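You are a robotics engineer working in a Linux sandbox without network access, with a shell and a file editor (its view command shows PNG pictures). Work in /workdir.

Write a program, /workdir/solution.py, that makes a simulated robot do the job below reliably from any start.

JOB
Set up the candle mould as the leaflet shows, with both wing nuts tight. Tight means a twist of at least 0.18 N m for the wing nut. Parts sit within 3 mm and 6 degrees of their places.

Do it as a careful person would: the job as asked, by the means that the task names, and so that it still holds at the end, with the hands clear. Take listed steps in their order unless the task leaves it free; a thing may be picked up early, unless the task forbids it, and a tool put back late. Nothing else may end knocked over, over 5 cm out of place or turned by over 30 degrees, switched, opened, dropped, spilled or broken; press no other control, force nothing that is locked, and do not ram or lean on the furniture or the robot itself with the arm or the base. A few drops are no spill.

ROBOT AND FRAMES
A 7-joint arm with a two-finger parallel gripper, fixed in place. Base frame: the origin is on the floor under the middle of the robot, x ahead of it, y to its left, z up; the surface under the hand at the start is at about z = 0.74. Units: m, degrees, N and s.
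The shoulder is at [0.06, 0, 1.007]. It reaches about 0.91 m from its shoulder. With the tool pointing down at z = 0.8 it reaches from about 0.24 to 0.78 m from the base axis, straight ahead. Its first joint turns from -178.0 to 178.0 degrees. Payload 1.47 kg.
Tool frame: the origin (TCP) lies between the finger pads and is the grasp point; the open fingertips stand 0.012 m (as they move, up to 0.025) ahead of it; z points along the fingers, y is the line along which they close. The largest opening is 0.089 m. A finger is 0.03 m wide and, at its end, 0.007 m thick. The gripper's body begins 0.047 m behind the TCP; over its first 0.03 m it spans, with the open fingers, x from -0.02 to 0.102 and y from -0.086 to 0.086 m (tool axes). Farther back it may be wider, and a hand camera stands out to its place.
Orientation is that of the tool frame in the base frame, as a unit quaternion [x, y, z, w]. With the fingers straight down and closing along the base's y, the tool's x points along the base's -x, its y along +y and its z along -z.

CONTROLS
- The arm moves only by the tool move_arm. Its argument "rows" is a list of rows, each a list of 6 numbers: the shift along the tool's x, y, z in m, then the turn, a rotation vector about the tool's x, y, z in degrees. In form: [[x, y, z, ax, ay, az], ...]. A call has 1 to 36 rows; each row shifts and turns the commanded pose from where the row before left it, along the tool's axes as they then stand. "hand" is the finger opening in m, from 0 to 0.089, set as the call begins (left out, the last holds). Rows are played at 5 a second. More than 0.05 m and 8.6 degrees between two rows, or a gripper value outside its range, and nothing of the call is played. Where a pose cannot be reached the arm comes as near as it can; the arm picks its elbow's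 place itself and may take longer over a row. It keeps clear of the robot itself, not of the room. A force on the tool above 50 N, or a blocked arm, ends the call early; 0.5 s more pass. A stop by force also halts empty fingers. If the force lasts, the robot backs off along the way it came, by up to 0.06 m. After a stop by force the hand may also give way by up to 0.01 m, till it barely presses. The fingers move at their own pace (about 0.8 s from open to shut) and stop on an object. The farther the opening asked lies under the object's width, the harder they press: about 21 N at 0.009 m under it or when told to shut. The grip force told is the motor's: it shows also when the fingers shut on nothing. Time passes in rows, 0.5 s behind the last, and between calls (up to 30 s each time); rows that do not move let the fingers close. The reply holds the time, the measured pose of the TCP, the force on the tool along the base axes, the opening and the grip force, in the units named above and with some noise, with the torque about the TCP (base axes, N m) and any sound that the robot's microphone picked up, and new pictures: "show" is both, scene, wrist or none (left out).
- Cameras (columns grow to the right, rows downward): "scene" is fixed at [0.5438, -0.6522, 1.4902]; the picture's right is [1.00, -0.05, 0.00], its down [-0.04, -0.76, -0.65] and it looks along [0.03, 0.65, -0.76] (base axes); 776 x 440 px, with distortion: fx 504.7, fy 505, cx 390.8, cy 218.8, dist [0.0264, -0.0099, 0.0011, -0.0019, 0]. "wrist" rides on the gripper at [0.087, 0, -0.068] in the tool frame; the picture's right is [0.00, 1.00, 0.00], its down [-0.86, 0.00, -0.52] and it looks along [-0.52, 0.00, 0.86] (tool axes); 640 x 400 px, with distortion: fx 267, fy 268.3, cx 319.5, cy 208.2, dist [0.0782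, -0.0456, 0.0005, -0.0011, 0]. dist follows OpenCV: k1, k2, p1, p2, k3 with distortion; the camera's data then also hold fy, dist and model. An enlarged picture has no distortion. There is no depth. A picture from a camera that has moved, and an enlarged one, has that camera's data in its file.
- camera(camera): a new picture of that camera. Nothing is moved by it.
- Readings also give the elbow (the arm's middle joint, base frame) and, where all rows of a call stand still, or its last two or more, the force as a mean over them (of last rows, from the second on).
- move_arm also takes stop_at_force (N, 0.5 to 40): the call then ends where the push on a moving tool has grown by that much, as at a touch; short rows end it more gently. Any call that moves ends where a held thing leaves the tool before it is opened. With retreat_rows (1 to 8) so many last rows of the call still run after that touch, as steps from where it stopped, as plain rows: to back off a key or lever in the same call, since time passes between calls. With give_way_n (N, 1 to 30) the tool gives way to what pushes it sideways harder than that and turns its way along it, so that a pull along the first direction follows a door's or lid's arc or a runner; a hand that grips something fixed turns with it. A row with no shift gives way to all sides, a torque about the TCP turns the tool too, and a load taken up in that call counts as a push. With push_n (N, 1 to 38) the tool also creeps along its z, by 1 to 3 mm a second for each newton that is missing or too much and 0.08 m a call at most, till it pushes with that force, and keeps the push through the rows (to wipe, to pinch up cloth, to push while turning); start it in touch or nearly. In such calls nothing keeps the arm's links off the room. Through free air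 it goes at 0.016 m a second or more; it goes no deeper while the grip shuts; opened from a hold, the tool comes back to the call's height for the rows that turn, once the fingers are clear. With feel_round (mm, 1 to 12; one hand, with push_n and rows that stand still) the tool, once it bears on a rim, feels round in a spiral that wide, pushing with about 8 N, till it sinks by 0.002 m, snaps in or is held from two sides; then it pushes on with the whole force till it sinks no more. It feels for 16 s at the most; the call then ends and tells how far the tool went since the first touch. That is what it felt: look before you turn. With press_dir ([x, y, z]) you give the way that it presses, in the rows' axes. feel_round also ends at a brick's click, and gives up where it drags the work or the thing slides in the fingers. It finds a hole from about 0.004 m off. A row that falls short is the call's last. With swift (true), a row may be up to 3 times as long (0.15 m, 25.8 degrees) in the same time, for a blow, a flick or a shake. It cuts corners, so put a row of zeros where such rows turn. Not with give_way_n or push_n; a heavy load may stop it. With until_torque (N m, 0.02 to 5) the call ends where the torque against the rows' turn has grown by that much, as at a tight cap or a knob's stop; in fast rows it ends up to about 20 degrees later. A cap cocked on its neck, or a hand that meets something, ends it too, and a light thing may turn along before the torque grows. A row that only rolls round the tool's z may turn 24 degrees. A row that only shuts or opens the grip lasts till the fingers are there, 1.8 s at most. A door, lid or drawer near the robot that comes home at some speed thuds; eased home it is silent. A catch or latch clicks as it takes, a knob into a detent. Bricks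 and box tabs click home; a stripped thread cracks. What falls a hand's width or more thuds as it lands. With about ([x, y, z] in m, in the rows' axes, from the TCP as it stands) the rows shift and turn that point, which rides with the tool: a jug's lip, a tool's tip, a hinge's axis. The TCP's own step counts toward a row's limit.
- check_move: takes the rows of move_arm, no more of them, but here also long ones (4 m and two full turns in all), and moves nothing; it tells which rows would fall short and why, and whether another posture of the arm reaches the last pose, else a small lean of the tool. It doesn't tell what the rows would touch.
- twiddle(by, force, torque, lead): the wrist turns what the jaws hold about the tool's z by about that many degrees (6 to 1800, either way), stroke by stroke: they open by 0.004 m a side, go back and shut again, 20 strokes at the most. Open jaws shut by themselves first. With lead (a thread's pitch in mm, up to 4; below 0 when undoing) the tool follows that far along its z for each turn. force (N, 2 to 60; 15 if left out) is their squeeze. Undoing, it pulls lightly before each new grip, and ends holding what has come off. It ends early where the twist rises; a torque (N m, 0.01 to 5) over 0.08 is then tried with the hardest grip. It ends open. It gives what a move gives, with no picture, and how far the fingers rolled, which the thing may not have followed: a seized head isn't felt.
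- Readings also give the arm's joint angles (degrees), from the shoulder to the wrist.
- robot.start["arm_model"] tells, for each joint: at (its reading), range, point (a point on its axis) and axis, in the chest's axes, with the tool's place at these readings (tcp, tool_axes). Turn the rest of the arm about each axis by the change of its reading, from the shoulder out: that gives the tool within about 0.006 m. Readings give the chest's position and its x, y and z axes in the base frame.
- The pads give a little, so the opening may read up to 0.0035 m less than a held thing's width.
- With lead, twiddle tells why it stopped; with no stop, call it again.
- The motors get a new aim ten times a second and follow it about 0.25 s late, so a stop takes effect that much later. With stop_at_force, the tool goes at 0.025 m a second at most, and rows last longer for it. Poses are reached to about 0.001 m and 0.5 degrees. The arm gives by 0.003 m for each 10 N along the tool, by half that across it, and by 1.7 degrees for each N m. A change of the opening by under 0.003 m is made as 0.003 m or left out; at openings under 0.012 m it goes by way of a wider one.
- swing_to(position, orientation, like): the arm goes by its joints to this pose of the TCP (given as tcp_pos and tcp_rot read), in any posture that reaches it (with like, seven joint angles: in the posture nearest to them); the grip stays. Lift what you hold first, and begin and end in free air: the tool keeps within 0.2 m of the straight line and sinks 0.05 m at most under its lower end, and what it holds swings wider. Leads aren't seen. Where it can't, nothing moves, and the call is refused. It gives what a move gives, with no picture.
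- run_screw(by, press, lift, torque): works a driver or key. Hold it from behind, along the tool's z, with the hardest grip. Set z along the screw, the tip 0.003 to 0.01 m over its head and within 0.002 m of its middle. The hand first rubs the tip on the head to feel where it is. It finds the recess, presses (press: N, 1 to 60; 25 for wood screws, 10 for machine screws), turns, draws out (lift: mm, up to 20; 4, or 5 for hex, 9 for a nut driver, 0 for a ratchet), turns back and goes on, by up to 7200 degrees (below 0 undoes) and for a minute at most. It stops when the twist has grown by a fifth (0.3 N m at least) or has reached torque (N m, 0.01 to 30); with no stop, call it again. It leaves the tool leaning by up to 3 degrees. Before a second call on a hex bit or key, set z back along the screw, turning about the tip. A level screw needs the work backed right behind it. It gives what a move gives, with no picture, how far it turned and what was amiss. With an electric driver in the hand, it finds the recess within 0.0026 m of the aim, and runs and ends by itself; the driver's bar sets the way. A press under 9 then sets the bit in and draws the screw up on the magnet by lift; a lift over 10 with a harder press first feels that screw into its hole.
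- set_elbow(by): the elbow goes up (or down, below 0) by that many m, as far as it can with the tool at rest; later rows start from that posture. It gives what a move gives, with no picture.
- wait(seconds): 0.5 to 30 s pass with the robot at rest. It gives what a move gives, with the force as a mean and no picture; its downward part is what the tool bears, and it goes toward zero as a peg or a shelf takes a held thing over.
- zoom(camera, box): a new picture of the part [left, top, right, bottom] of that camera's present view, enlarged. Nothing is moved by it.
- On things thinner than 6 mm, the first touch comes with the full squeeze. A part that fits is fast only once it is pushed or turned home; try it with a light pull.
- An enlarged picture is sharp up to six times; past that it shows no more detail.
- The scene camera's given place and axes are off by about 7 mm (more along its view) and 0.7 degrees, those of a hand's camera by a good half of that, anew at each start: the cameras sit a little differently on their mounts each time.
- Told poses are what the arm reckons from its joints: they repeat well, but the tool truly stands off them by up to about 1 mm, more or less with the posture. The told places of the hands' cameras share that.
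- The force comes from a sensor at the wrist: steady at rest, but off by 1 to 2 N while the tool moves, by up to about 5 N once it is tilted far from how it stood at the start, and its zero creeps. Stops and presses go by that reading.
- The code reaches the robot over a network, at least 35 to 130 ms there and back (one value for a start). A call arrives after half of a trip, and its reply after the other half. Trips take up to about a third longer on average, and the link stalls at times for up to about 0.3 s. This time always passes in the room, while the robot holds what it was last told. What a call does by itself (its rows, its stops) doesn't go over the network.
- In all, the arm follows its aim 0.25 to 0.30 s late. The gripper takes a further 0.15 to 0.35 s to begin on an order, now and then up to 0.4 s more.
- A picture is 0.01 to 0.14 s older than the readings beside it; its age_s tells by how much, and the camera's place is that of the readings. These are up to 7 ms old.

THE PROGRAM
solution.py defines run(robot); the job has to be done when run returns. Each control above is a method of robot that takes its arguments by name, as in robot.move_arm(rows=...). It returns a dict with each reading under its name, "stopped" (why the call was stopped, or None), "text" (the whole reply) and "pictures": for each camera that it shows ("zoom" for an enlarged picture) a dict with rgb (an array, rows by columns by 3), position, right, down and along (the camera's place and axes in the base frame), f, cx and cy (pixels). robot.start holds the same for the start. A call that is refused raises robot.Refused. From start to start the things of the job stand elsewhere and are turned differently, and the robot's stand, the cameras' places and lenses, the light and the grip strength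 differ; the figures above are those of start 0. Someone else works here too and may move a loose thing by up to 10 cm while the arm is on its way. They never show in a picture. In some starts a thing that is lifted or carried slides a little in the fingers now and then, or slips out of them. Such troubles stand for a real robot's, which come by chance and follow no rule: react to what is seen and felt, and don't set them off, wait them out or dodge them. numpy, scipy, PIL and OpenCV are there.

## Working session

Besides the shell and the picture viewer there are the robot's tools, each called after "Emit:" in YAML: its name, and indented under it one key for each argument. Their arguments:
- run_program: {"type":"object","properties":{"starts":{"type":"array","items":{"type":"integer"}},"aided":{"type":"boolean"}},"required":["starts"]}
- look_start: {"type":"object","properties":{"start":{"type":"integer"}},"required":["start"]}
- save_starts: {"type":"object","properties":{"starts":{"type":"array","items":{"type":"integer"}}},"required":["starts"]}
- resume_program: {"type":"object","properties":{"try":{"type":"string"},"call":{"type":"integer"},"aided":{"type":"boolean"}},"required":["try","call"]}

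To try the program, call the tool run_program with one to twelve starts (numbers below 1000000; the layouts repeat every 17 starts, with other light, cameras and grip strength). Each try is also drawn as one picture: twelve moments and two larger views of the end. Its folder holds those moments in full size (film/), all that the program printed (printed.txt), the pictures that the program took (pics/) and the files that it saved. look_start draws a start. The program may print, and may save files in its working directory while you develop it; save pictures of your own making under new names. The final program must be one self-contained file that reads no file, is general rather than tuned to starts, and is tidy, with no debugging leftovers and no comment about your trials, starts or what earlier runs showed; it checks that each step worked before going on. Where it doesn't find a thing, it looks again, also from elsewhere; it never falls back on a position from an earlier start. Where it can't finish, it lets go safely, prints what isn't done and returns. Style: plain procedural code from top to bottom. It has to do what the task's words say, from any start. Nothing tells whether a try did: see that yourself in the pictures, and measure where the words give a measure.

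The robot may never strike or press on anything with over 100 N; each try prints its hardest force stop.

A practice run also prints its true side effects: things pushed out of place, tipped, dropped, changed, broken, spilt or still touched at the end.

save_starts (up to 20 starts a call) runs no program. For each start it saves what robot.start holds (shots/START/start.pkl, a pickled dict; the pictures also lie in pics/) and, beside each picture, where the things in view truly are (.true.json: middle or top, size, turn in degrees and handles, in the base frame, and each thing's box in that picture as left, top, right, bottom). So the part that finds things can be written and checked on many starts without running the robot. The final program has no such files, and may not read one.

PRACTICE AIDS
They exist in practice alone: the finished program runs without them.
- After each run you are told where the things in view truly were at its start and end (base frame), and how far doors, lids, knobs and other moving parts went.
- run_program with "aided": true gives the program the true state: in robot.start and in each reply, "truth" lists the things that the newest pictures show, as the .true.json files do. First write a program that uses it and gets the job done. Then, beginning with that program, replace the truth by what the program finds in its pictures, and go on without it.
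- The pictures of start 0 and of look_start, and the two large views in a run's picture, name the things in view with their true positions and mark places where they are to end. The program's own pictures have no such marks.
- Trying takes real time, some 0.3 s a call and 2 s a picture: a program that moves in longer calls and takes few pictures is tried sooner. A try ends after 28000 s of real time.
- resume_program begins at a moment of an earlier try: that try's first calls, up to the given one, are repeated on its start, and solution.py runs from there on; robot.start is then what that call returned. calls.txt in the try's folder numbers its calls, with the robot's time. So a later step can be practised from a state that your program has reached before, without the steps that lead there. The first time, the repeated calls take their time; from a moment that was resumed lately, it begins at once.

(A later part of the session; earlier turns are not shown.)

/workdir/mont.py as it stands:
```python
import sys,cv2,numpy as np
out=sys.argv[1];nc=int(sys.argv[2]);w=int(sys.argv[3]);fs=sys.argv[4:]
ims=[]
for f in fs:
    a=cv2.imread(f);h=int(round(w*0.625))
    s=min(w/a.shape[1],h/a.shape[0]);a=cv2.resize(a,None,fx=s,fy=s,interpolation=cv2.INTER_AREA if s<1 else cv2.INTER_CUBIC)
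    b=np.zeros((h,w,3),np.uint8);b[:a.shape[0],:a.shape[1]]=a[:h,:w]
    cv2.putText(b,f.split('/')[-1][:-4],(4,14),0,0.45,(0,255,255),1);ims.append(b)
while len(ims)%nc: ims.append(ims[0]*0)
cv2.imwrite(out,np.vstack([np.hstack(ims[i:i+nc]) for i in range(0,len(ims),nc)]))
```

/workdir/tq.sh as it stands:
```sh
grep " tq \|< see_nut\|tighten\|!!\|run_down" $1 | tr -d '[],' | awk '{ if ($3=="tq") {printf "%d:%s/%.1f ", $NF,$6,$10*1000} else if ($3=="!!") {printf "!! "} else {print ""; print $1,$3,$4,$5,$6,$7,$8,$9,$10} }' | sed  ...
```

```bash
cd /workdir && grep -E "^ *[0-9]+ +[0-9.]+ " runs/023_start127/log.txt | grep -n "nut\|PRINT\|!!" | tail -70 | cut -c1-230
```

```text
278: 244  450.3    refresh second nut pic69 share 0.71 d[-2.1  1.1  0.1] r[ -3.6 -13.8  -1.7] T[ 505.8 -104.5  748.5] tilt90.5 yaw166.4
279: 244  450.3    refresh second nut pic69 share 0.73 d[ 0.2 -0.1  0. ] r[-0.9 -1.8  1.8] T[ 505.9 -104.6  748.5] tilt91.0 yaw168.3
281: 244  450.3  > pick second nut {'heading': -90.0, 'width': 0.04, 'skew': 13.0, 'cost': 4.148, 'final': 1.0, 'total': 5.865}
283: 246  452.1    refresh second nut pic70 share 0.73 d[-0.1  0.1 -0.1] r[ 0.1 -0.1  0. ] T[ 505.8 -104.5  748.4] tilt90.8 yaw168.3
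284: 246  452.1    refresh second nut pic70 share 0.73 d[-0. -0. -0.] r[ 0.  0. -0.] T[ 505.8 -104.6  748.4] tilt90.8 yaw168.3
287: 250  457.5    !! stopped in row 2: the held thing left the tool; the commanded pose is now the measured one ['stopped in row 2: the held thing left the tool; the commanded pose is now the measured one']
291: 252  463.0  > pick second nut {'heading': -90.0, 'width': 0.04, 'skew': 13.0, 'cost': 4.622, 'final': 1.0, 'total': 6.339}
293: 254  464.4    refresh second nut pic71 share 0.76 d[-4.7 -1.7 -0. ] r[-0.1  0.1 -0.3] T[ 501.1 -106.2  748.4] tilt90.9 yaw168.0
294: 254  464.4    refresh second nut pic71 share 0.76 d[-0. -0. -0.] r[ 0.  0. -0.] T[ 501.1 -106.3  748.4] tilt90.9 yaw167.9
297: 258  469.4    !! stopped in row 2: the held thing left the tool; the commanded pose is now the measured one ['stopped in row 2: the held thing left the tool; the commanded pose is now the measured one']
301: 260  475.3  > pick second nut {'heading': -90.0, 'width': 0.04, 'skew': 13.0, 'cost': 5.581, 'final': 1.0, 'total': 7.298}
303: 262  476.7    refresh second nut pic72 share 0.16 d[ 2.6 -1.5  0.1] r[-0.7  1.5 14.1] T[ 503.7 -107.8  748.5] tilt91.7 yaw-177.7
304: 262  476.7    > seek second nut
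308: 268  493.4      < hints [pic73 pic74 pic75] second nut arr = [[491.  -97.1 748.4] [575.2  41.3 740.4] [479.2 -72.7 740.4]] 
311: 272  532.7      < inspect second nut [491.  -97.1 748.4] = True pic77 share 0.79 d[-0.   0.  -0.2] r[-0.1 -0.1 -0.1] T[ 488.9 -107.   748.2] tilt90.1 yaw164.7 -> T[ 488.9 -107.   748.2] tilt90.1 yaw164.7 TRUE [605. 319. 881.]
313: 272  532.7  > pick second nut {'heading': -90.0, 'width': 0.04, 'skew': 13.0, 'cost': 5.821, 'final': 1.0, 'total': 7.528}
315: 274  537.4    refresh second nut pic78 share 0.74 d[0.1 0.8 0.1] r[-0.6  1.1  0.2] T[ 489.  -106.2  748.3] tilt90.9 yaw165.2
316: 274  537.4    refresh second nut pic78 share 0.73 d[-0. -0. -0.] r[ 0.  0. -0.] T[ 489.  -106.3  748.3] tilt90.9 yaw165.2
322: 280  548.2  > pick second nut {'heading': -90.0, 'width': 0.04, 'skew': 13.0, 'cost': 6.259, 'final': 1.0, 'total': 7.966}
324: 282  549.6    refresh second nut pic79 share 0.17 d[ 2.8 -1.9 -0.6] r[ 3.6 -0.3 12.1] T[ 491.8 -108.2  747.7] tilt87.3 yaw176.2
325: 282  549.6    > seek second nut
330: 289  567.9      < hints [pic80 pic81 pic82] second nut arr = [[480.5 -96.7 746.6] [469.5 -72.8 740.4] [607.5  41.2 740.4]] 
333: 293  607.2      < inspect second nut [480.5 -96.7 746.6] = True pic84 share 0.80 d[-0.1  0.1 -0.6] r[-0.1  0.  -0.2] T[ 477.3 -106.5  747.7] tilt90.1 yaw159.5 -> T[ 477.3 -106.5  747.7] tilt90.1 yaw159.5 TRUE [605. 319. 881.]
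335: 293  607.2  > pick second nut {'heading': -90.0, 'width': 0.04, 'skew': 13.0, 'cost': 6.735, 'final': 1.0, 'total': 8.421}
337: 295  612.0    refresh second nut pic85 share 0.74 d[0.3 0.5 0.1] r[-0.4  1.1  0.3] T[ 477.5 -106.   747.9] tilt90.9 yaw159.9
338: 295  612.0    refresh second nut pic85 share 0.74 d[-0.  0.  0.] r[ 0.  -0.1  0. ] T[ 477.5 -106.   747.9] tilt90.8 yaw160.0
344: 301  623.0  > pick second nut {'heading': -90.0, 'width': 0.04, 'skew': 13.0, 'cost': 8.273, 'final': 1.0, 'total': 9.98}
346: 303  624.3    refresh second nut pic86 share 0.77 d[-2.5 -1.   0.1] r[-0.1  0.1  0.7] T[ 475.1 -106.9  747.9] tilt90.9 yaw160.7
347: 303  624.3    refresh second nut pic86 share 0.76 d[0. 0. 0.] r[ 0.  -0.1  0.1] T[ 475.1 -106.9  748. ] tilt90.9 yaw160.8
353: 309  636.0  > pick second nut {'heading': -90.0, 'width': 0.04, 'skew': 13.0, 'cost': 6.966, 'final': 1.0, 'total': 8.673}
355: 311  637.4    refresh second nut pic87 share 0.77 d[-4.4 -1.6  0. ] r[-0.1 -0.1 -1.9] T[ 470.7 -108.5  748. ] tilt90.9 yaw158.8
356: 311  637.4    refresh second nut pic87 share 0.77 d[-0.  0.  0.] r[ 0. -0.  0.] T[ 470.7 -108.5  748. ] tilt90.9 yaw158.8
362: 317  648.8  > pick second nut {'heading': -90.0, 'width': 0.04, 'skew': 13.0, 'cost': 5.774, 'final': 1.0, 'total': 7.481}
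364: 319  650.2    refresh second nut pic88 share 0.76 d[-3.2 -0.2  0.1] r[0.1 0.1 1. ] T[ 467.6 -108.6  748. ] tilt90.8 yaw159.8
365: 319  650.2    refresh second nut pic88 share 0.75 d[0. 0. 0.] r[ 0. -0.  0.] T[ 467.6 -108.6  748.1] tilt90.8 yaw159.8
371: 325  662.3  > pick second nut {'heading': -90.0, 'width': 0.04, 'skew': 8.0, 'cost': 4.865, 'final': 0.0, 'total': 5.059}
373: 327  663.9    refresh second nut pic89 share 0.70 d[-2.2 -0.  -0. ] r[ 0.  -0.2  6.6] T[ 465.3 -108.6  748.1] tilt90.8 yaw166.4
374: 327  663.9    refresh second nut pic89 share 0.70 d[-0.  0.  0.] r[ 0.1 -0.   0. ] T[ 465.3 -108.6  748.1] tilt90.7 yaw166.4
384: 338  681.1  > pick second nut {'heading': -90.0, 'width': 0.04, 'skew': 0.0, 'cost': 4.722, 'final': 1.0, 'total': 6.402}
386: 340  682.9    refresh second nut pic91 share 0.70 d[-2.5  1.8 -0.1] r[ -3.4 -13.7  -1.1] T[ 505.4 -103.7  748.4] tilt90.3 yaw167.0
387: 340  682.9    refresh second nut pic91 share 0.73 d[ 0.2 -0.2 -0. ] r[-1.1 -2.1  1.9] T[ 505.6 -103.9  748.3] tilt90.9 yaw169.0
389: 340  682.9  > pick second nut {'heading': -90.0, 'width': 0.04, 'skew': 13.0, 'cost': 9.895, 'final': 1.0, 'total': 11.602}
391: 342  684.8    refresh second nut pic92 share 0.74 d[-0.2 -0.5 -0. ] r[ 0.   0.2 -0.3] T[ 505.4 -104.4  748.3] tilt91.0 yaw168.7
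392: 342  684.8    refresh second nut pic92 share 0.74 d[ 0. -0. -0.] r[ 0.1 -0.   0. ] T[ 505.4 -104.4  748.3] tilt90.9 yaw168.7
395: 346  690.1    !! stopped in row 2: the held thing left the tool; the commanded pose is now the measured one ['stopped in row 2: the held thing left the tool; the commanded pose is now the measured one']
399: 348  697.5  > pick second nut {'heading': -90.0, 'width': 0.04, 'skew': 13.0, 'cost': 9.02, 'final': 1.0, 'total': 10.727}
401: 350  698.9    refresh second nut pic93 share 0.73 d[-5.4 -1.5 -0. ] r[-0.1 -0.   0.9] T[ 500.  -105.9  748.3] tilt91.0 yaw169.7
402: 350  698.9    refresh second nut pic93 share 0.73 d[ 0.  -0.  -0.1] r[0.3 0.  0.1] T[ 500.  -105.9  748.3] tilt90.8 yaw169.7
408: 356  709.7  > pick second nut {'heading': -90.0, 'width': 0.04, 'skew': 13.0, 'cost': 10.646, 'final': 1.0, 'total': 12.353}
410: 358  711.1    refresh second nut pic94 share 0.72 d[ 0.5  0.2 -0.2] r[ 0.8 -0.4 12.8] T[ 500.5 -105.7  748.1] tilt90.0 yaw-177.7
411: 358  711.1    refresh second nut pic94 share 0.73 d[-0. -0. -0.] r[ 0.  0. -0.] T[ 500.5 -105.8  748. ] tilt89.9 yaw-177.7
413: 358  711.1  > pick second nut {'heading': -90.0, 'width': 0.04, 'skew': 13.0, 'cost': 10.772, 'final': 1.0, 'total': 12.479}
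415: 360  712.9    refresh second nut pic95 share 0.68 d[-0.2 -0.1  0. ] r[-0.1 -0.4  0.2] T[ 500.3 -105.8  748. ] tilt90.1 yaw-177.5
416: 360  712.9    refresh second nut pic95 share 0.69 d[ 0. -0. -0.] r[ 0. -0.  0.] T[ 500.3 -105.8  748. ] tilt90.1 yaw-177.4
422: 366  725.0  > pick second nut {'heading': -90.0, 'width': 0.04, 'skew': 13.0, 'cost': 12.097, 'final': 1.0, 'total': 13.804}
424: 368  726.4    refresh second nut pic96 share 0.71 d[-2.8 -4.2 -0. ] r[ 0.   0.1 -1.3] T[ 497.5 -110.   748. ] tilt90.1 yaw-178.7
425: 368  726.4    refresh second nut pic96 share 0.71 d[-0. -0. -0.] r[ 0.  0. -0.] T[ 497.5 -110.   748. ] tilt90.1 yaw-178.7
431: 374  737.7  > pick second nut {'heading': -90.0, 'width': 0.04, 'skew': 13.0, 'cost': 10.249, 'final': 1.0, 'total': 11.956}
433: 376  739.0    refresh second nut pic97 share 0.69 d[-4.3 -3.1  0.1] r[-0.7  0.5 -1.5] T[ 493.2 -113.1  748.1] tilt90.8 yaw179.9
434: 376  739.0    refresh second nut pic97 share 0.69 d[-0.  0.  0.] r[-0.1  0.1 -0. ] T[ 493.2 -113.1  748.1] tilt90.9 yaw179.9
440: 382  750.8  > pick second nut {'heading': -90.0, 'width': 0.04, 'skew': 13.0, 'cost': 15.651, 'final': 1.0, 'total': 17.358}
442: 384  752.1    refresh second nut pic98 share 0.70 d[-2.  -3.2  0. ] r[-0.4 -0.  -2.6] T[ 491.2 -116.3  748.1] tilt91.3 yaw177.5
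443: 384  752.1    refresh second nut pic98 share 0.71 d[ 0.  -0.1 -0.1] r[ 0.3 -0.   0.1] T[ 491.2 -116.4  748. ] tilt91.0 yaw177.5
446: 388  757.4    !! stopped in row 2: the held thing left the tool; the commanded pose is now the measured one ['stopped in row 2: the held thing left the tool; the commanded pose is now the measured one']
450: 390  763.1  > pick second nut {'heading': -90.0, 'width': 0.04, 'skew': 13.0, 'cost': 6.146, 'final': 1.0, 'total': 7.853}
452: 392  764.5    refresh second nut pic99 share 0.17 d[ 2.6 -1.7  0.6] r[-3.3 -2.1 13.4] T[ 493.8 -118.1  748.6] tilt94.5 yaw-168.0
453: 392  764.5    > seek second nut
457: 398  781.7      < hints [pic100 pic101 pic102] second nut arr = [[ 481.4 -109.2  748.4] [629.7  27.4 740.4] [ 485.7 -142.6  740.4]] 
460: 402  821.0      < inspect second nut [ 481.4 -109.2  748.4] = True pic104 share 0.77 d[-0.1  0.3 -1.2] r[-0.2 -0.2 -0.8] T[ 481.5 -119.3  747.2] tilt90.2 yaw179.1 -> T[ 481.5 -119.3  747.2] tilt90.2 yaw179.1 TRUE [605. 319. 8
463: 402  821.0  PRINT calls 402 pics 105 cpu 194 time 821.0 ['second nut'] [0, 0]
```

```bash
cd /workdir && grep -E "^ *[0-9]+ +[0-9.]+ " runs/023_start127/log.txt | sed -n '258,300p;316,322p;338,352p' | cut -c1-230; ls runs/023_start127/
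```

```text
 227  417.6    < set_hand 0.0505 = None z880.9 err[0.  0.2 0. ] F[-1.3, -0.4, 0.4] w0.0503 g0.0 J[59, 69, -10, 50, -61, 103, 122]
 229  419.0  refresh base pic66 share 0.73 d[ 0.1  0.2 -0.1] r[-0. -0.  0.] T[604.4 200.6 739.9] tilt0.1 yaw-90.0
 229  419.0  refresh first nut pic66 share 0.56 d[-0.4  0.1  0.2] r[-0.1  0.2 -1.4] T[604.3 319.6 871.6] tilt0.3 yaw28.6
 229  419.0  refresh first nut pic66 share 0.56 d[-0.   0.1  0.1] r[ 0.  -0.1  0. ] T[604.3 319.7 871.8] tilt0.3 yaw28.6
 229  419.0  < look_over first nut = True [0.0004 0.0007 0.1820]
 229  419.0  > pick second nut {'heading': 90.0, 'width': 0.04, 'skew': 0.0, 'cost': 4.386, 'final': 0.0, 'total': 6.372}
 230  424.7    < travel T[554.2   8.3 818.9] tilt140.0 yaw-26.1 = None z818.4 err[-0.2 -0.3 -0.4] F[-0.2, -0.7, 0.4] w0.0503 g0.0 J[18, 11, -18, 135, -109, 12, 132]
 231  424.7    refresh second nut pic67 share 0.82 d[-0.4 -0.1 -0.2] r[ 1.   0.5 -0.2] T[569.9   1.2 747.8] tilt89.1 yaw-115.2
 231  424.7    refresh second nut pic67 share 0.82 d[-0. -0. -0.] r[ 0.1 -0.1 -0. ] T[569.9   1.2 747.7] tilt89.2 yaw-115.3
 233  427.8    < sink 0.0260 6 0.0050 = False z772.8 err[ 0.8 -0.3 -0.2] F[-0.3, -0.5, 0.2] w0.0503 g0.0 J[15, 19, -14, 132, -122, 13, 148]
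 234  430.0    < sink 0.0100 2.5000 0.0010 = True z768.1 err[ 0.7 -0.3  0. ] F[-0.5, -0.7, 0.7] w0.0503 g0.2 J[14, 20, -13, 131, -123, 13, 150]
 235  431.6    < set_hand 0.0280 = None z769.2 err[ 0.5 -0.4  1.1] F[-1.3, -1.2, 2.9] w0.0401 g27.4 J[14, 20, -13, 131, -123, 13, 149]
 236  433.7  < pick = True 
 236  433.7  > set_down T[ 507.9 -105.2  748.4] tilt90.0 yaw168.0
 237  437.8    < travel T[511.5 -88.7 794.7] tilt139.7 yaw-101.8 = None z794.8 err[ 0.  -0.1  0.1] F[0.0, 0.1, 0.1] w0.0401 g27.9 J[20, 24, -16, 121, -39, 55, 135]
 238  437.8    < measure_load pic68 = True pic68 share 0.78 d[ 0.1 -0.  -0.1] r[0.  0.4 0.2] T[ 508.2 -105.8  774.7] tilt91.2 yaw169.7 held [ 0.1 -0.3 26.5] vs plan [ 0.1 -0.4 -0.8] [-0.   0.8 -2.2]
 240  441.2    < sink 0.0400 3 = True z769.2 err[ 0.  -0.3  0. ] F[0.0, -0.1, 0.3] w0.0401 g28.1 J[19, 27, -17, 121, -39, 51, 138]
 241  442.6    < set_hand 0.0505 = None z769.2 err[ 0.  -0.3  0. ] F[-0.2, -0.3, 0.1] w0.0503 g0.0 J[19, 27, -17, 121, -39, 51, 138]
 242  444.1  > pick second nut {'heading': -90.0, 'width': 0.04, 'skew': 0.0, 'cost': 0.347, 'final': 1.0, 'total': 2.027}
 243  450.3    < travel T[510.6 -92.9 818.1] tilt160.0 yaw78.0 = None z818.3 err[ 0.5 -0.   0.1] F[0.1, 0.0, 0.0] w0.0503 g0.1 J[-6, 13, 2, 126, -29, 45, -60]
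 244  450.3    refresh second nut pic69 share 0.71 d[-2.1  1.1  0.1] r[ -3.6 -13.8  -1.7] T[ 505.8 -104.5  748.5] tilt90.5 yaw166.4
 244  450.3    refresh second nut pic69 share 0.73 d[ 0.2 -0.1  0. ] r[-0.9 -1.8  1.8] T[ 505.9 -104.6  748.5] tilt91.0 yaw168.3
 244  450.3  < pick = False 
 244  450.3  > pick second nut {'heading': -90.0, 'width': 0.04, 'skew': 13.0, 'cost': 4.148, 'final': 1.0, 'total': 5.865}
 245  452.1    < travel T[506.9 -94.2 818.2] tilt168.9 yaw75.2 = None z818.5 err[ 0.1 -0.2  0.3] F[0.1, -0.2, 0.0] w0.0503 g0.1 J[-11, 10, 3, 132, -19, 36, -68]
 246  452.1    refresh second nut pic70 share 0.73 d[-0.1  0.1 -0.1] r[ 0.1 -0.1  0. ] T[ 505.8 -104.5  748.4] tilt90.8 yaw168.3
 246  452.1    refresh second nut pic70 share 0.73 d[-0. -0. -0.] r[ 0.  0. -0.] T[ 505.8 -104.6  748.4] tilt90.8 yaw168.3
 248  455.3    < sink 0.0260 6 0.0050 = False z771.7 err[ 0.   0.3 -0.4] F[0.3, 0.0, -0.1] w0.0503 g0.0 J[-11, 16, 1, 132, -23, 29, -64]
 249  457.5    < sink 0.0100 2.5000 0.0010 = True z767.2 err[0.  0.1 0. ] F[0.3, -0.1, 0.5] w0.0503 g0.1 J[-11, 17, 1, 132, -23, 29, -64]
 250  457.5    !! stopped in row 2: the held thing left the tool; the commanded pose is now the measured one ['stopped in row 2: the held thing left the tool; the commanded pose is now the measured one']
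 250  460.3    < set_hand 0.0280 = None z773.9 err[0. 0. 0.] F[-0.6, 0.3, 2.9] w0.0269 g7.9 J[-11, 16, 2, 132, -22, 29, -64]
 251  461.5    < set_hand 0.0505 = None z772.6 err[-0.2  0.  -1.3] F[-0.1, -0.2, 0.2] w0.05 g0.1 J[-11, 16, 2, 132, -22, 29, -64]
 252  463.0  < pick = False 
 252  463.0  > pick second nut {'heading': -90.0, 'width': 0.04, 'skew': 13.0, 'cost': 4.622, 'final': 1.0, 'total': 6.339}
 253  464.4    < travel T[506.8 -94.2 818.2] tilt169.0 yaw75.2 = None z816.6 err[-0.5  0.  -1.4] F[0.3, 0.0, -0.2] w0.05 g0.0 J[-12, 10, 3, 132, -19, 36, -68]
 254  464.4    refresh second nut pic71 share 0.76 d[-4.7 -1.7 -0. ] r[-0.1  0.1 -0.3] T[ 501.1 -106.2  748.4] tilt90.9 yaw168.0
 254  464.4    refresh second nut pic71 share 0.76 d[-0. -0. -0.] r[ 0.  0. -0.] T[ 501.1 -106.3  748.4] tilt90.9 yaw167.9
 256  467.5    < sink 0.0260 6 0.0050 = False z770.8 err[-0.3 -0.6 -1.2] F[0.3, -0.3, 0.2] w0.05 g0.1 J[-11, 16, 1, 134, -23, 29, -64]
 257  469.4    < sink 0.0100 2.5000 0.0010 = True z767.0 err[-0.4 -0.1  0. ] F[0.2, -0.1, 0.2] w0.05 g0.1 J[-11, 16, 1, 134, -24, 28, -64]
 258  469.4    !! stopped in row 2: the held thing left the tool; the commanded pose is now the measured one ['stopped in row 2: the held thing left the tool; the commanded pose is now the measured one']
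 258  472.6    < set_hand 0.0280 = None z773.9 err[0. 0. 0.] F[-0.3, 1.4, 4.1] w0.0269 g7.6 J[-11, 16, 2, 133, -22, 30, -65]
 259  473.9    < set_hand 0.0505 = None z772.1 err[-0.4  0.2 -1.8] F[0.3, -0.1, 0.0] w0.0503 g0.1 J[-11, 16, 2, 133, -23, 29, -65]
 260  475.3  < pick = False 
 274  537.4    refresh second nut pic78 share 0.73 d[-0. -0. -0.] r[ 0.  0. -0.] T[ 489.  -106.3  748.3] tilt90.9 yaw165.2
 276  540.6    < sink 0.0260 6 0.0050 = False z771.9 err[ 0.   0.4 -0.2] F[0.2, -0.4, 0.1] w0.0503 g0.1 J[36, 20, -43, 136, 5, 27, -82]
 277  542.7    < sink 0.0100 2.5000 0.0010 = True z767.2 err[ 0.2 -0.1  0. ] F[0.5, -0.3, 0.4] w0.0503 g0.4 J[35, 21, -42, 136, 6, 26, -83]
 278  545.2    < set_hand 0.0280 = None z774.5 err[ 3.4 -0.6  7.3] F[2.3, -1.8, 12.4] w0.0265 g0.1 J[35, 20, -42, 136, 6, 27, -83]
 279  546.7    < set_hand 0.0505 = None z768.9 err[0.7 0.4 1.7] F[0.1, 0.2, 3.9] w0.0517 g0.7 J[34, 20, -42, 136, 6, 26, -83]
 280  548.2  < pick = False 
 280  548.2  > pick second nut {'heading': -90.0, 'width': 0.04, 'skew': 13.0, 'cost': 6.259, 'final': 1.0, 'total': 7.966}
 295  612.0    refresh second nut pic85 share 0.74 d[-0.  0.  0.] r[ 0.  -0.1  0. ] T[ 477.5 -106.   747.9] tilt90.8 yaw160.0
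 297  615.2    < sink 0.0260 6 0.0050 = False z772.5 err[-0.6  0.1  0.1] F[0.4, -0.6, 0.3] w0.0507 g0.1 J[139, -15, -149, 136, -35, 33, -47]
 298  617.5    < sink 0.0100 2.5000 0.0010 = True z766.7 err[-0.8  0.3  0. ] F[0.4, -0.2, 0.5] w0.0507 g0.2 J[139, -16, -149, 136, -37, 33, -46]
 299  619.6    < set_hand 0.0280 = None z774.0 err[ 3.5 -0.2  7.3] F[0.7, -1.2, 13.2] w0.0265 g19.7 J[138, -16, -148, 135, -35, 34, -48]
 300  621.5    < set_hand 0.0505 = None z773.6 err[ 3.9 -0.2  6.9] F[0.3, -0.4, 0.0] w0.05 g0.0 J[138, -16, -148, 135, -36, 34, -48]
 301  623.0  < pick = False 
 301  623.0  > pick second nut {'heading': -90.0, 'width': 0.04, 'skew': 13.0, 'cost': 8.273, 'final': 1.0, 'total': 9.98}
 302  624.3    < travel T[480.  -95.9 818.1] tilt169.1 yaw66.9 = None z817.7 err[-0.5  0.3 -0.4] F[0.3, -0.4, 0.0] w0.05 g0.1 J[133, -8, -142, 136, -26, 38, -56]
 303  624.3    refresh second nut pic86 share 0.77 d[-2.5 -1.   0.1] r[-0.1  0.1  0.7] T[ 475.1 -106.9  747.9] tilt90.9 yaw160.7
 303  624.3    refresh second nut pic86 share 0.76 d[0. 0. 0.] r[ 0.  -0.1  0.1] T[ 475.1 -106.9  748. ] tilt90.9 yaw160.8
 305  627.5    < sink 0.0260 6 0.0050 = False z772.2 err[-0.5  0.  -0.1] F[0.6, -0.5, 0.0] w0.05 g0.0 J[137, -15, -148, 136, -36, 33, -48]
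 306  629.7    < sink 0.0100 2.5000 0.0010 = True z766.9 err[-0.6  0.1  0. ] F[0.2, -0.1, 0.4] w0.0503 g0.5 J[137, -16, -148, 136, -37, 33, -47]
 307  631.7    < set_hand 0.0280 = None z774.5 err[3.3 0.1 7.6] F[1.4, -1.0, 12.3] w0.0255 g11.0 J[137, -16, -147, 136, -36, 34, -48]
 308  634.6    < set_hand 0.0505 = None z774.0 err[3.8 0.3 7.1] F[0.4, -0.5, -0.3] w0.0507 g0.1 J[136, -16, -147, 136, -36, 34, -48]
 309  636.0  < pick = False 
calls.txt
film
film.png
log.txt
pics
pics.pkl
printed.txt
solution.py
v
```

```bash
cd /workdir && python mont.py m.png 3 520 runs/023_start127/v/06[6-9].jpg runs/023_start127/v/07[0-4].jpg
```

```text
(no output)
```

View /workdir/m.png

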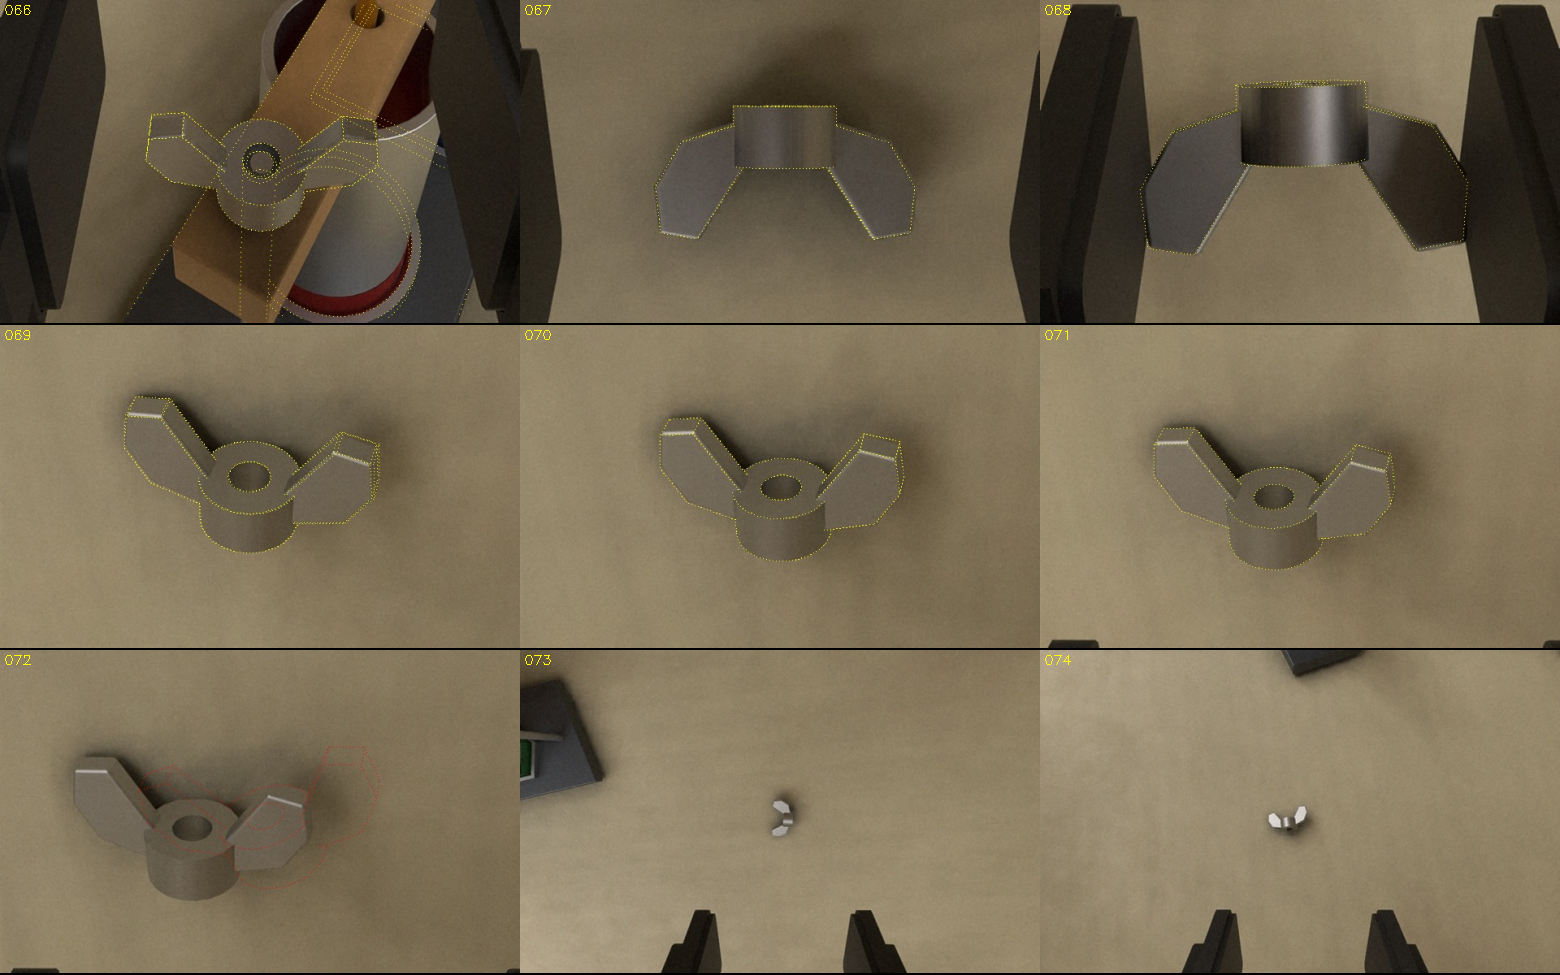

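```bash
cd /workdir && grep -E "^ *[0-9]+ +[0-9.]+ " runs/023_start129/log.txt | grep "> pick\|PRINT\|!!\|> se\|inspect\|> press\|set_hand 0.028" | cut -c1-190 | head -70; sh tq.sh runs/023_start128/log.txt; grep "see_nut\|tighten" runs/023_start128/log.txt | grep "<" | cut -c1-150
```

```text
  25   41.2  > seek first nut [pic1 pic2 pic3 pic4]
  29   64.6    < inspect first nut [ 510. -114.  740.] = True pic14 share 0.81 d[0.  0.  0.1] r[ 0.2 -0.2 -0. ] T[ 514.7 -109.3  748.1] tilt90.2 yaw-34.8 -> T[ 514.7 -109.3  748.1] tilt90.2 
  29   64.6  > seek second nut [pic1 pic2 pic3 pic4]
  33   75.8    < inspect second nut [486.  38. 740.] = True pic16 share 0.81 d[-0.1  0.1 -0.3] r[ 0.2  0.3 -0.1] T[469.1  43.1 747.7] tilt90.2 yaw111.1 -> T[469.1  43.1 747.7] tilt90.2 yaw11
  33   75.8  > pick square seal {'heading': 270.0, 'width': 0.046, 'skew': 0.0, 'cost': 0.0, 'final': 1.0, 'total': 1.257}
  50  108.0  > press square seal 22
  56  116.9  > pick round seal {'heading': 330.0, 'width': 0.046, 'skew': 0.0, 'cost': 0.52, 'final': 1.0, 'total': 2.156}
  74  147.2  > press round seal 22
  82  158.9  > pick six-sided seal {'heading': 60.0, 'width': 0.046, 'skew': 0.0, 'cost': 1.197, 'final': 1.0, 'total': 2.509}
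  99  186.3  > pick six-sided pin {'heading': 330.0, 'width': 0.005, 'skew': 0.0, 'cost': 0.007, 'final': 1.0, 'total': 0.05}
 116  215.9  > pick square pin {'heading': 330.0, 'width': 0.005, 'skew': 0.0, 'cost': 0.01, 'final': 1.0, 'total': 0.01}
 134  244.7  > pick round pin {'heading': 270.0, 'width': 0.005, 'skew': 0.0, 'cost': 0.0, 'final': 1.0, 'total': 0.025}
 150  268.2  > pick square tube {'heading': 270.0, 'width': 0.046, 'skew': 0.0, 'cost': 0.002, 'final': 1.0, 'total': 0.082}
 166  296.6  > pick round tube {'heading': 30.0, 'width': 0.046, 'skew': 0.0, 'cost': 0.215, 'final': 1.0, 'total': 0.348}
 181  322.3  > pick six-sided tube {'heading': 30.0, 'width': 0.053, 'skew': 0.0, 'cost': 7.344, 'final': 0.0, 'total': 10.105}
 188  335.0  > set_down T[415.1 205.  740. ] tilt0.0 yaw90.0
 194  345.7  > pick six-sided tube {'heading': 300.0, 'width': 0.046, 'skew': 0.0, 'cost': 0.02, 'final': 1.0, 'total': 0.089}
 211  375.7  > pick bridge {'heading': 0.0, 'width': 0.02, 'skew': 0.0, 'cost': 0.064, 'final': 1.0, 'total': 4.79}
 229  407.5  > pick first nut {'heading': -90.0, 'width': 0.04, 'skew': 0.0, 'cost': 0.403, 'final': 1.0, 'total': 2.067}
 236  423.0    < set_hand 0.0280 = None z768.1 err[ 0.6 -0.2  1.3] F[-1.6, 0.5, 3.6] w0.04 g25.2 J[-24, 18, 5, 132, 38, 29, 71]
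 246  440.6  > pick second nut {'heading': 90.0, 'width': 0.04, 'skew': 0.0, 'cost': 1.394, 'final': 0.0, 'total': 1.56}
 252  453.1    < set_hand 0.0280 = None z766.6 err[1.  0.4 1.4] F[-1.1, 1.2, 2.8] w0.04 g25.2 J[3, 10, 3, 146, 7, 13, 158]
 253  455.2  > set_down T[ 453.5 -238.5  748. ] tilt90.0 yaw150.0
 259  465.5  > pick second nut {'heading': -90.0, 'width': 0.04, 'skew': 0.0, 'cost': 0.346, 'final': 1.0, 'total': 2.087}
 261  471.6  > pick second nut {'heading': -90.0, 'width': 0.04, 'skew': -13.0, 'cost': 4.407, 'final': 1.0, 'total': 6.228}
 267  480.4    < set_hand 0.0280 = None z773.4 err[ 1.7 -1.   6. ] F[-1.4, 0.4, 8.6] w0.0297 g0.0 J[-35, 20, 8, 125, -19, 39, -73]
 269  484.5  > pick second nut {'heading': -90.0, 'width': 0.04, 'skew': -13.0, 'cost': 5.1, 'final': 1.0, 'total': 6.921}
 271  485.8    > seek second nut
 281  541.5      < inspect second nut [ 467.3 -238.4  748. ] = True pic77 share 0.83 d[ 0.1  0.1 -0.4] r[-0.8 -0.6 -0.1] T[ 461.6 -246.7  747.6] tilt90.4 yaw148.4 -> T[ 461.6 -246.7  747.6] 
 281  541.5  > pick second nut {'heading': -90.0, 'width': 0.04, 'skew': -13.0, 'cost': 5.176, 'final': 1.0, 'total': 6.997}
 287  553.4    < set_hand 0.0280 = None z774.4 err[ 1.  -1.   7.3] F[-5.5, 3.1, 15.3] w0.0268 g15.0 J[-5, 23, -22, 124, -1, 38, -86]
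 289  556.6  > pick second nut {'heading': -90.0, 'width': 0.04, 'skew': -13.0, 'cost': 5.816, 'final': 1.0, 'total': 7.637}
 291  557.9    > seek second nut
 302  614.8      < inspect second nut [ 471.8 -242.8  748. ] = True pic84 share 0.82 d[-0.  -0.   0.1] r[-0.3 -0.1 -0. ] T[ 466.6 -251.   748.1] tilt90.2 yaw149.2 -> T[ 466.6 -251.   748.1] 
 302  614.8  > pick second nut {'heading': -90.0, 'width': 0.04, 'skew': -13.0, 'cost': 5.52, 'final': 1.0, 'total': 7.349}
 309  627.8    < set_hand 0.0280 = None z774.2 err[ 2.4 -1.1  7. ] F[-1.5, 2.5, 13.8] w0.026 g18.0 J[1, 25, -28, 122, 3, 38, -90]
 311  631.4  > pick second nut {'heading': -90.0, 'width': 0.04, 'skew': -13.0, 'cost': 6.028, 'final': 1.0, 'total': 7.857}
 313  632.7    > seek second nut
 324  689.4      < inspect second nut [ 479.6 -247.3  747.4] = True pic91 share 0.83 d[ 0.1  0.1 -0.4] r[-0.4 -0.3 -0.1] T[ 473.3 -254.8  747.6] tilt90.1 yaw142.5 -> T[ 473.3 -254.8  747.6] 
 324  689.4  > pick second nut {'heading': -90.0, 'width': 0.04, 'skew': -13.0, 'cost': 6.208, 'final': 1.0, 'total': 8.029}
 331  702.2    < set_hand 0.0280 = None z774.3 err[ 1.7 -1.   7.3] F[-1.9, 0.9, 10.3] w0.026 g0.1 J[2, 27, -30, 119, 7, 41, -86]
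 333  706.0  > pick second nut {'heading': -90.0, 'width': 0.04, 'skew': -13.0, 'cost': 7.702, 'final': 1.0, 'total': 9.514}
 335  707.4    > seek second nut
 346  763.7      < inspect second nut [ 483.8 -253.4  748.1] = True pic98 share 0.79 d[ 0.1  0.1 -0.4] r[-0.5 -0.3 -0.1] T[ 477.7 -261.2  747.6] tilt90.2 yaw143.1 -> T[ 477.7 -261.2  747.6] 
 346  763.7  > pick second nut {'heading': -90.0, 'width': 0.04, 'skew': -13.0, 'cost': 7.652, 'final': 1.0, 'total': 9.473}
 352  775.5    < set_hand 0.0280 = None z773.4 err[ 1.7 -0.3  6.4] F[-3.2, 1.2, 13.1] w0.0288 g14.3 J[12, 32, -41, 118, 17, 42, -95]
 354  779.3  > pick second nut {'heading': -90.0, 'width': 0.04, 'skew': -8.0, 'cost': 4.678, 'final': 0.0, 'total': 4.872}
 357  782.4    > seek second nut
 368  839.2      < inspect second nut [ 489.2 -257.5  747.6] = True pic105 share 0.80 d[ 0.2  0.2 -0.8] r[-0.8 -0.4 -0.1] T[ 482.7 -264.7  747.1] tilt90.3 yaw138.9 -> T[ 482.7 -264.7  747.1]
 368  839.2  > pick second nut {'heading': -90.0, 'width': 0.04, 'skew': -8.0, 'cost': 5.041, 'final': 0.0, 'total': 5.235}
 374  850.2    < set_hand 0.0280 = None z768.0 err[-0.   0.3  0.8] F[1.2, -0.3, 1.7] w0.04 g24.7 J[-3, 32, -30, 111, 22, 50, -95]
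 375  852.3  > set_down T[ 463.3 -221.5  748. ] tilt90.0 yaw-30.0
 381  864.2  > pick second nut {'heading': -90.0, 'width': 0.04, 'skew': 0.0, 'cost': 4.394, 'final': 1.0, 'total': 6.052}
 384  867.6  > pick second nut {'heading': -90.0, 'width': 0.04, 'skew': -13.0, 'cost': 9.889, 'final': 1.0, 'total': 11.701}
 390  876.8    < set_hand 0.0280 = None z774.0 err[ 2.7 -2.7  6.1] F[2.5, -1.4, 4.9] w0.0284 g0.1 J[-3, 18, -28, 133, 38, 30, 54]
 392  880.5  > pick second nut {'heading': -90.0, 'width': 0.04, 'skew': -13.0, 'cost': 10.976, 'final': 1.0, 'total': 12.788}
 398  889.1    < set_hand 0.0280 = None z774.7 err[ 2.4 -3.   6.9] F[0.2, -0.3, 11.9] w0.0264 g18.4 J[-3, 17, -28, 133, 38, 31, 53]
 400  892.5  > pick second nut {'heading': -90.0, 'width': 0.04, 'skew': -13.0, 'cost': 8.216, 'final': 1.0, 'total': 10.028}
 406  899.0    !! stopped in row 2: the held thing left the tool; the commanded pose is now the measured one ['stopped in row 2: the held thing left the tool; the commanded pose is now the m
 406  901.2    < set_hand 0.0280 = None z774.8 err[0. 0. 0.] F[-0.2, 0.3, 1.1] w0.0264 g5.3 J[-3, 17, -28, 133, 37, 32, 51]
 408  903.9  > pick second nut {'heading': -90.0, 'width': 0.04, 'skew': -13.0, 'cost': 6.397, 'final': 1.0, 'total': 8.209}
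 414  912.2    < set_hand 0.0280 = None z774.4 err[ 2.9 -2.9  6.5] F[0.1, -0.5, 11.3] w0.026 g5.5 J[-3, 17, -28, 133, 38, 32, 51]
 416  915.7  > pick second nut {'heading': -90.0, 'width': 0.04, 'skew': -13.0, 'cost': 12.429, 'final': 1.0, 'total': 14.241}
 418  917.0  > pick second nut {'heading': -90.0, 'width': 0.04, 'skew': 0.0, 'cost': 1.562, 'final': 0.0, 'total': 2.841}
 420  919.3  > pick second nut {'heading': -90.0, 'width': 0.04, 'skew': 0.0, 'cost': 2.212, 'final': 0.0, 'total': 3.49}
 426  926.2    !! stopped in row 2: the held thing left the tool; the commanded pose is now the measured one ['stopped in row 2: the held thing left the tool; the commanded pose is now the m
 426  928.2    < set_hand 0.0280 = None z768.6 err[0. 0. 0.] F[-0.6, 0.3, 2.7] w0.0297 g0.4 J[3, 16, -31, 140, 18, 17, 84]
 428  931.1  > pick second nut {'heading': -90.0, 'width': 0.04, 'skew': -4.0, 'cost': 3.099, 'final': 0.0, 'total': 4.336}
 430  932.5    > seek second nut
 441  990.2      < inspect second nut [ 456.6 -226.1  747.5] = True pic121 share 0.80 d[ 0.2  0.3 -0.7] r[ 0.5 -0.3  0.2] T[ 461.6 -217.3  747.3] tilt90.6 yaw-30.7 -> T[ 461.6 -217.3  747.3]
!! 
301 < see_nut = -78.7137 0.0062 pic83 share 0.79
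301 > run_down first nut -78.7137 11  
88:-0.02/39.6 87:-0.01/39.9 87:.0/39.9 87:-0.04/39.9 87:-0.01/39.9 87:.0/39.9 88:-0.02/39.9 88:.03/39.9 87:.02/39.9 87:.02/39.9 87:.01/39.9 
338 < run_down = None    
340 < see_nut = -88.8668 0.0060 pic84 share 0.84
340 > run_down second nut -88.8668 11  
83:.02/39.6 84:.02/39.6 84:.03/39.6 84:.02/39.9 84:.03/39.6 84:.02/39.9 84:.0/39.9 84:.02/39.9 84:.03/39.9 84:.02/39.9 84:.01/39.9 
377 < run_down = None    
379 < see_nut = -88.3350 0.0006 pic85 share 0.83
379 > tighten first nut -88.3350   
122:.02/4.1 
386 < tighten = 0.0000    
388 < see_nut = -89.1363 0.0004 pic86 share 0.79
388 > tighten second nut -89.1363   
118:.05/4.1 
395 < tighten = 0.0000    
397 < see_nut = -142.2595 0.0003 pic87 share 0.79
397 > tighten first nut -142.2595   
69:.09/4.1 
404 < tighten = 0.0000    
406 < see_nut = -142.9286 0.0001 pic88 share 0.74
406 > tighten second nut -142.9286   
!! 10:-0.11/4.1 11:.34/4.4 
414 < tighten = 0.3700    
416 < see_nut = -16.3416 -0.0000 pic89 share 0.76
416 > tighten first nut -16.3416   
!! -26:.05/4.1 -25:.41/4.4 
424 < tighten = 0.2100    
426 < see_nut = -103.9308 -0.0003 pic90 share 0.52
426 > tighten first nut -103.9308   
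!! 41:.78/8.0 43:.78/8.3 
434 < tighten = 0.2800    
436 < see_nut = -76.7806 0.0002 pic91 share 0.77
436 > tighten second nut -76.7806   
!! 11:.24/4.1 12:.58/4.4 
444 < tighten = 0.8500    
446 < see_nut = -54.8381 -0.0003 pic92 share 0.72
446 > tighten first nut -54.8381   
!! -137:.24/4.1 -136:.58/4.4 
454 < tighten = 0.8100    
 301  580.2  < see_nut = [-78.7137 0.0062] pic83 share 0.79 d[-0.  -0.  -0.1] r[ 0.  0. -0.] T[605.4 118.4 871.3] tilt0.3 yaw1.0
 340  669.9  < see_nut = [-88.8668 0.0060] pic84 share 0.84 d[-0.   0.  -0.1] r[ 0. -0.  0.] T[ 605.3 -119.6  871.1] tilt0.2 yaw-13.5
 379  759.7  < see_nut = [-88.3350 0.0006] pic85 share 0.83 d[-0.1 -0.  -0.1] r[-0.   0.1 -0. ] T[605.4 118.5 865.8] tilt0.4 yaw10.6
 386  777.8  < tighten = 0.0000 
 388  782.9  < see_nut = [-89.1363 0.0004] pic86 share 0.79 d[-0.  0. -0.] r[0. 0. 0.] T[ 605.4 -119.6  865.6] tilt0.3 yaw-13.2
 395  800.8  < tighten = 0.0000 
 397  805.9  < see_nut = [-142.2595 0.0003] pic87 share 0.79 d[-0.  -0.  -0.1] r[ 0.  -0.  -0.1] T[605.3 118.8 865.7] tilt0.2 yaw64.5
 404  825.2  < tighten = 0.0000 
 406  828.7  < see_nut = [-142.9286 0.0001] pic88 share 0.74 d[-0.  0. -0.] r[ 0. -0.  0.] T[ 605.6 -119.6  865.3] tilt0.2 yaw40.6
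 414  846.9  < tighten = 0.3700 
 416  849.2  < see_nut = [-16.3416 -0.0000] pic89 share 0.76 d[-0.  0. -0.] r[ 0.1  0.  -0.1] T[605.5 118.4 865.4] tilt0.3 yaw-61.4
 424  868.5  < tighten = 0.2100 
 426  870.4  < see_nut = [-103.9308 -0.0003] pic90 share 0.52 d[-0.1 -0.  -0.1] r[-0.  -0.  -0.3] T[605.5 118.7 865.1] tilt0.2 yaw26.2
 434  887.7  < tighten = 0.2800 
 436  890.6  < see_nut = [-76.7806 0.0002] pic91 share 0.77 d[-0.   0.  -0.1] r[0.1 0.  0. ] T[ 605.6 -119.6  865.3] tilt0.3 yaw-25.6
 444  902.9  < tighten = 0.8500 
 446  905.1  < see_nut = [-54.8381 -0.0003] pic92 share 0.72 d[-0. -0. -0.] r[ 0.  0. -0.] T[605.6 118.6 865.2] tilt0.3 yaw-22.9
 454  917.9  < tighten = 0.8100 
```

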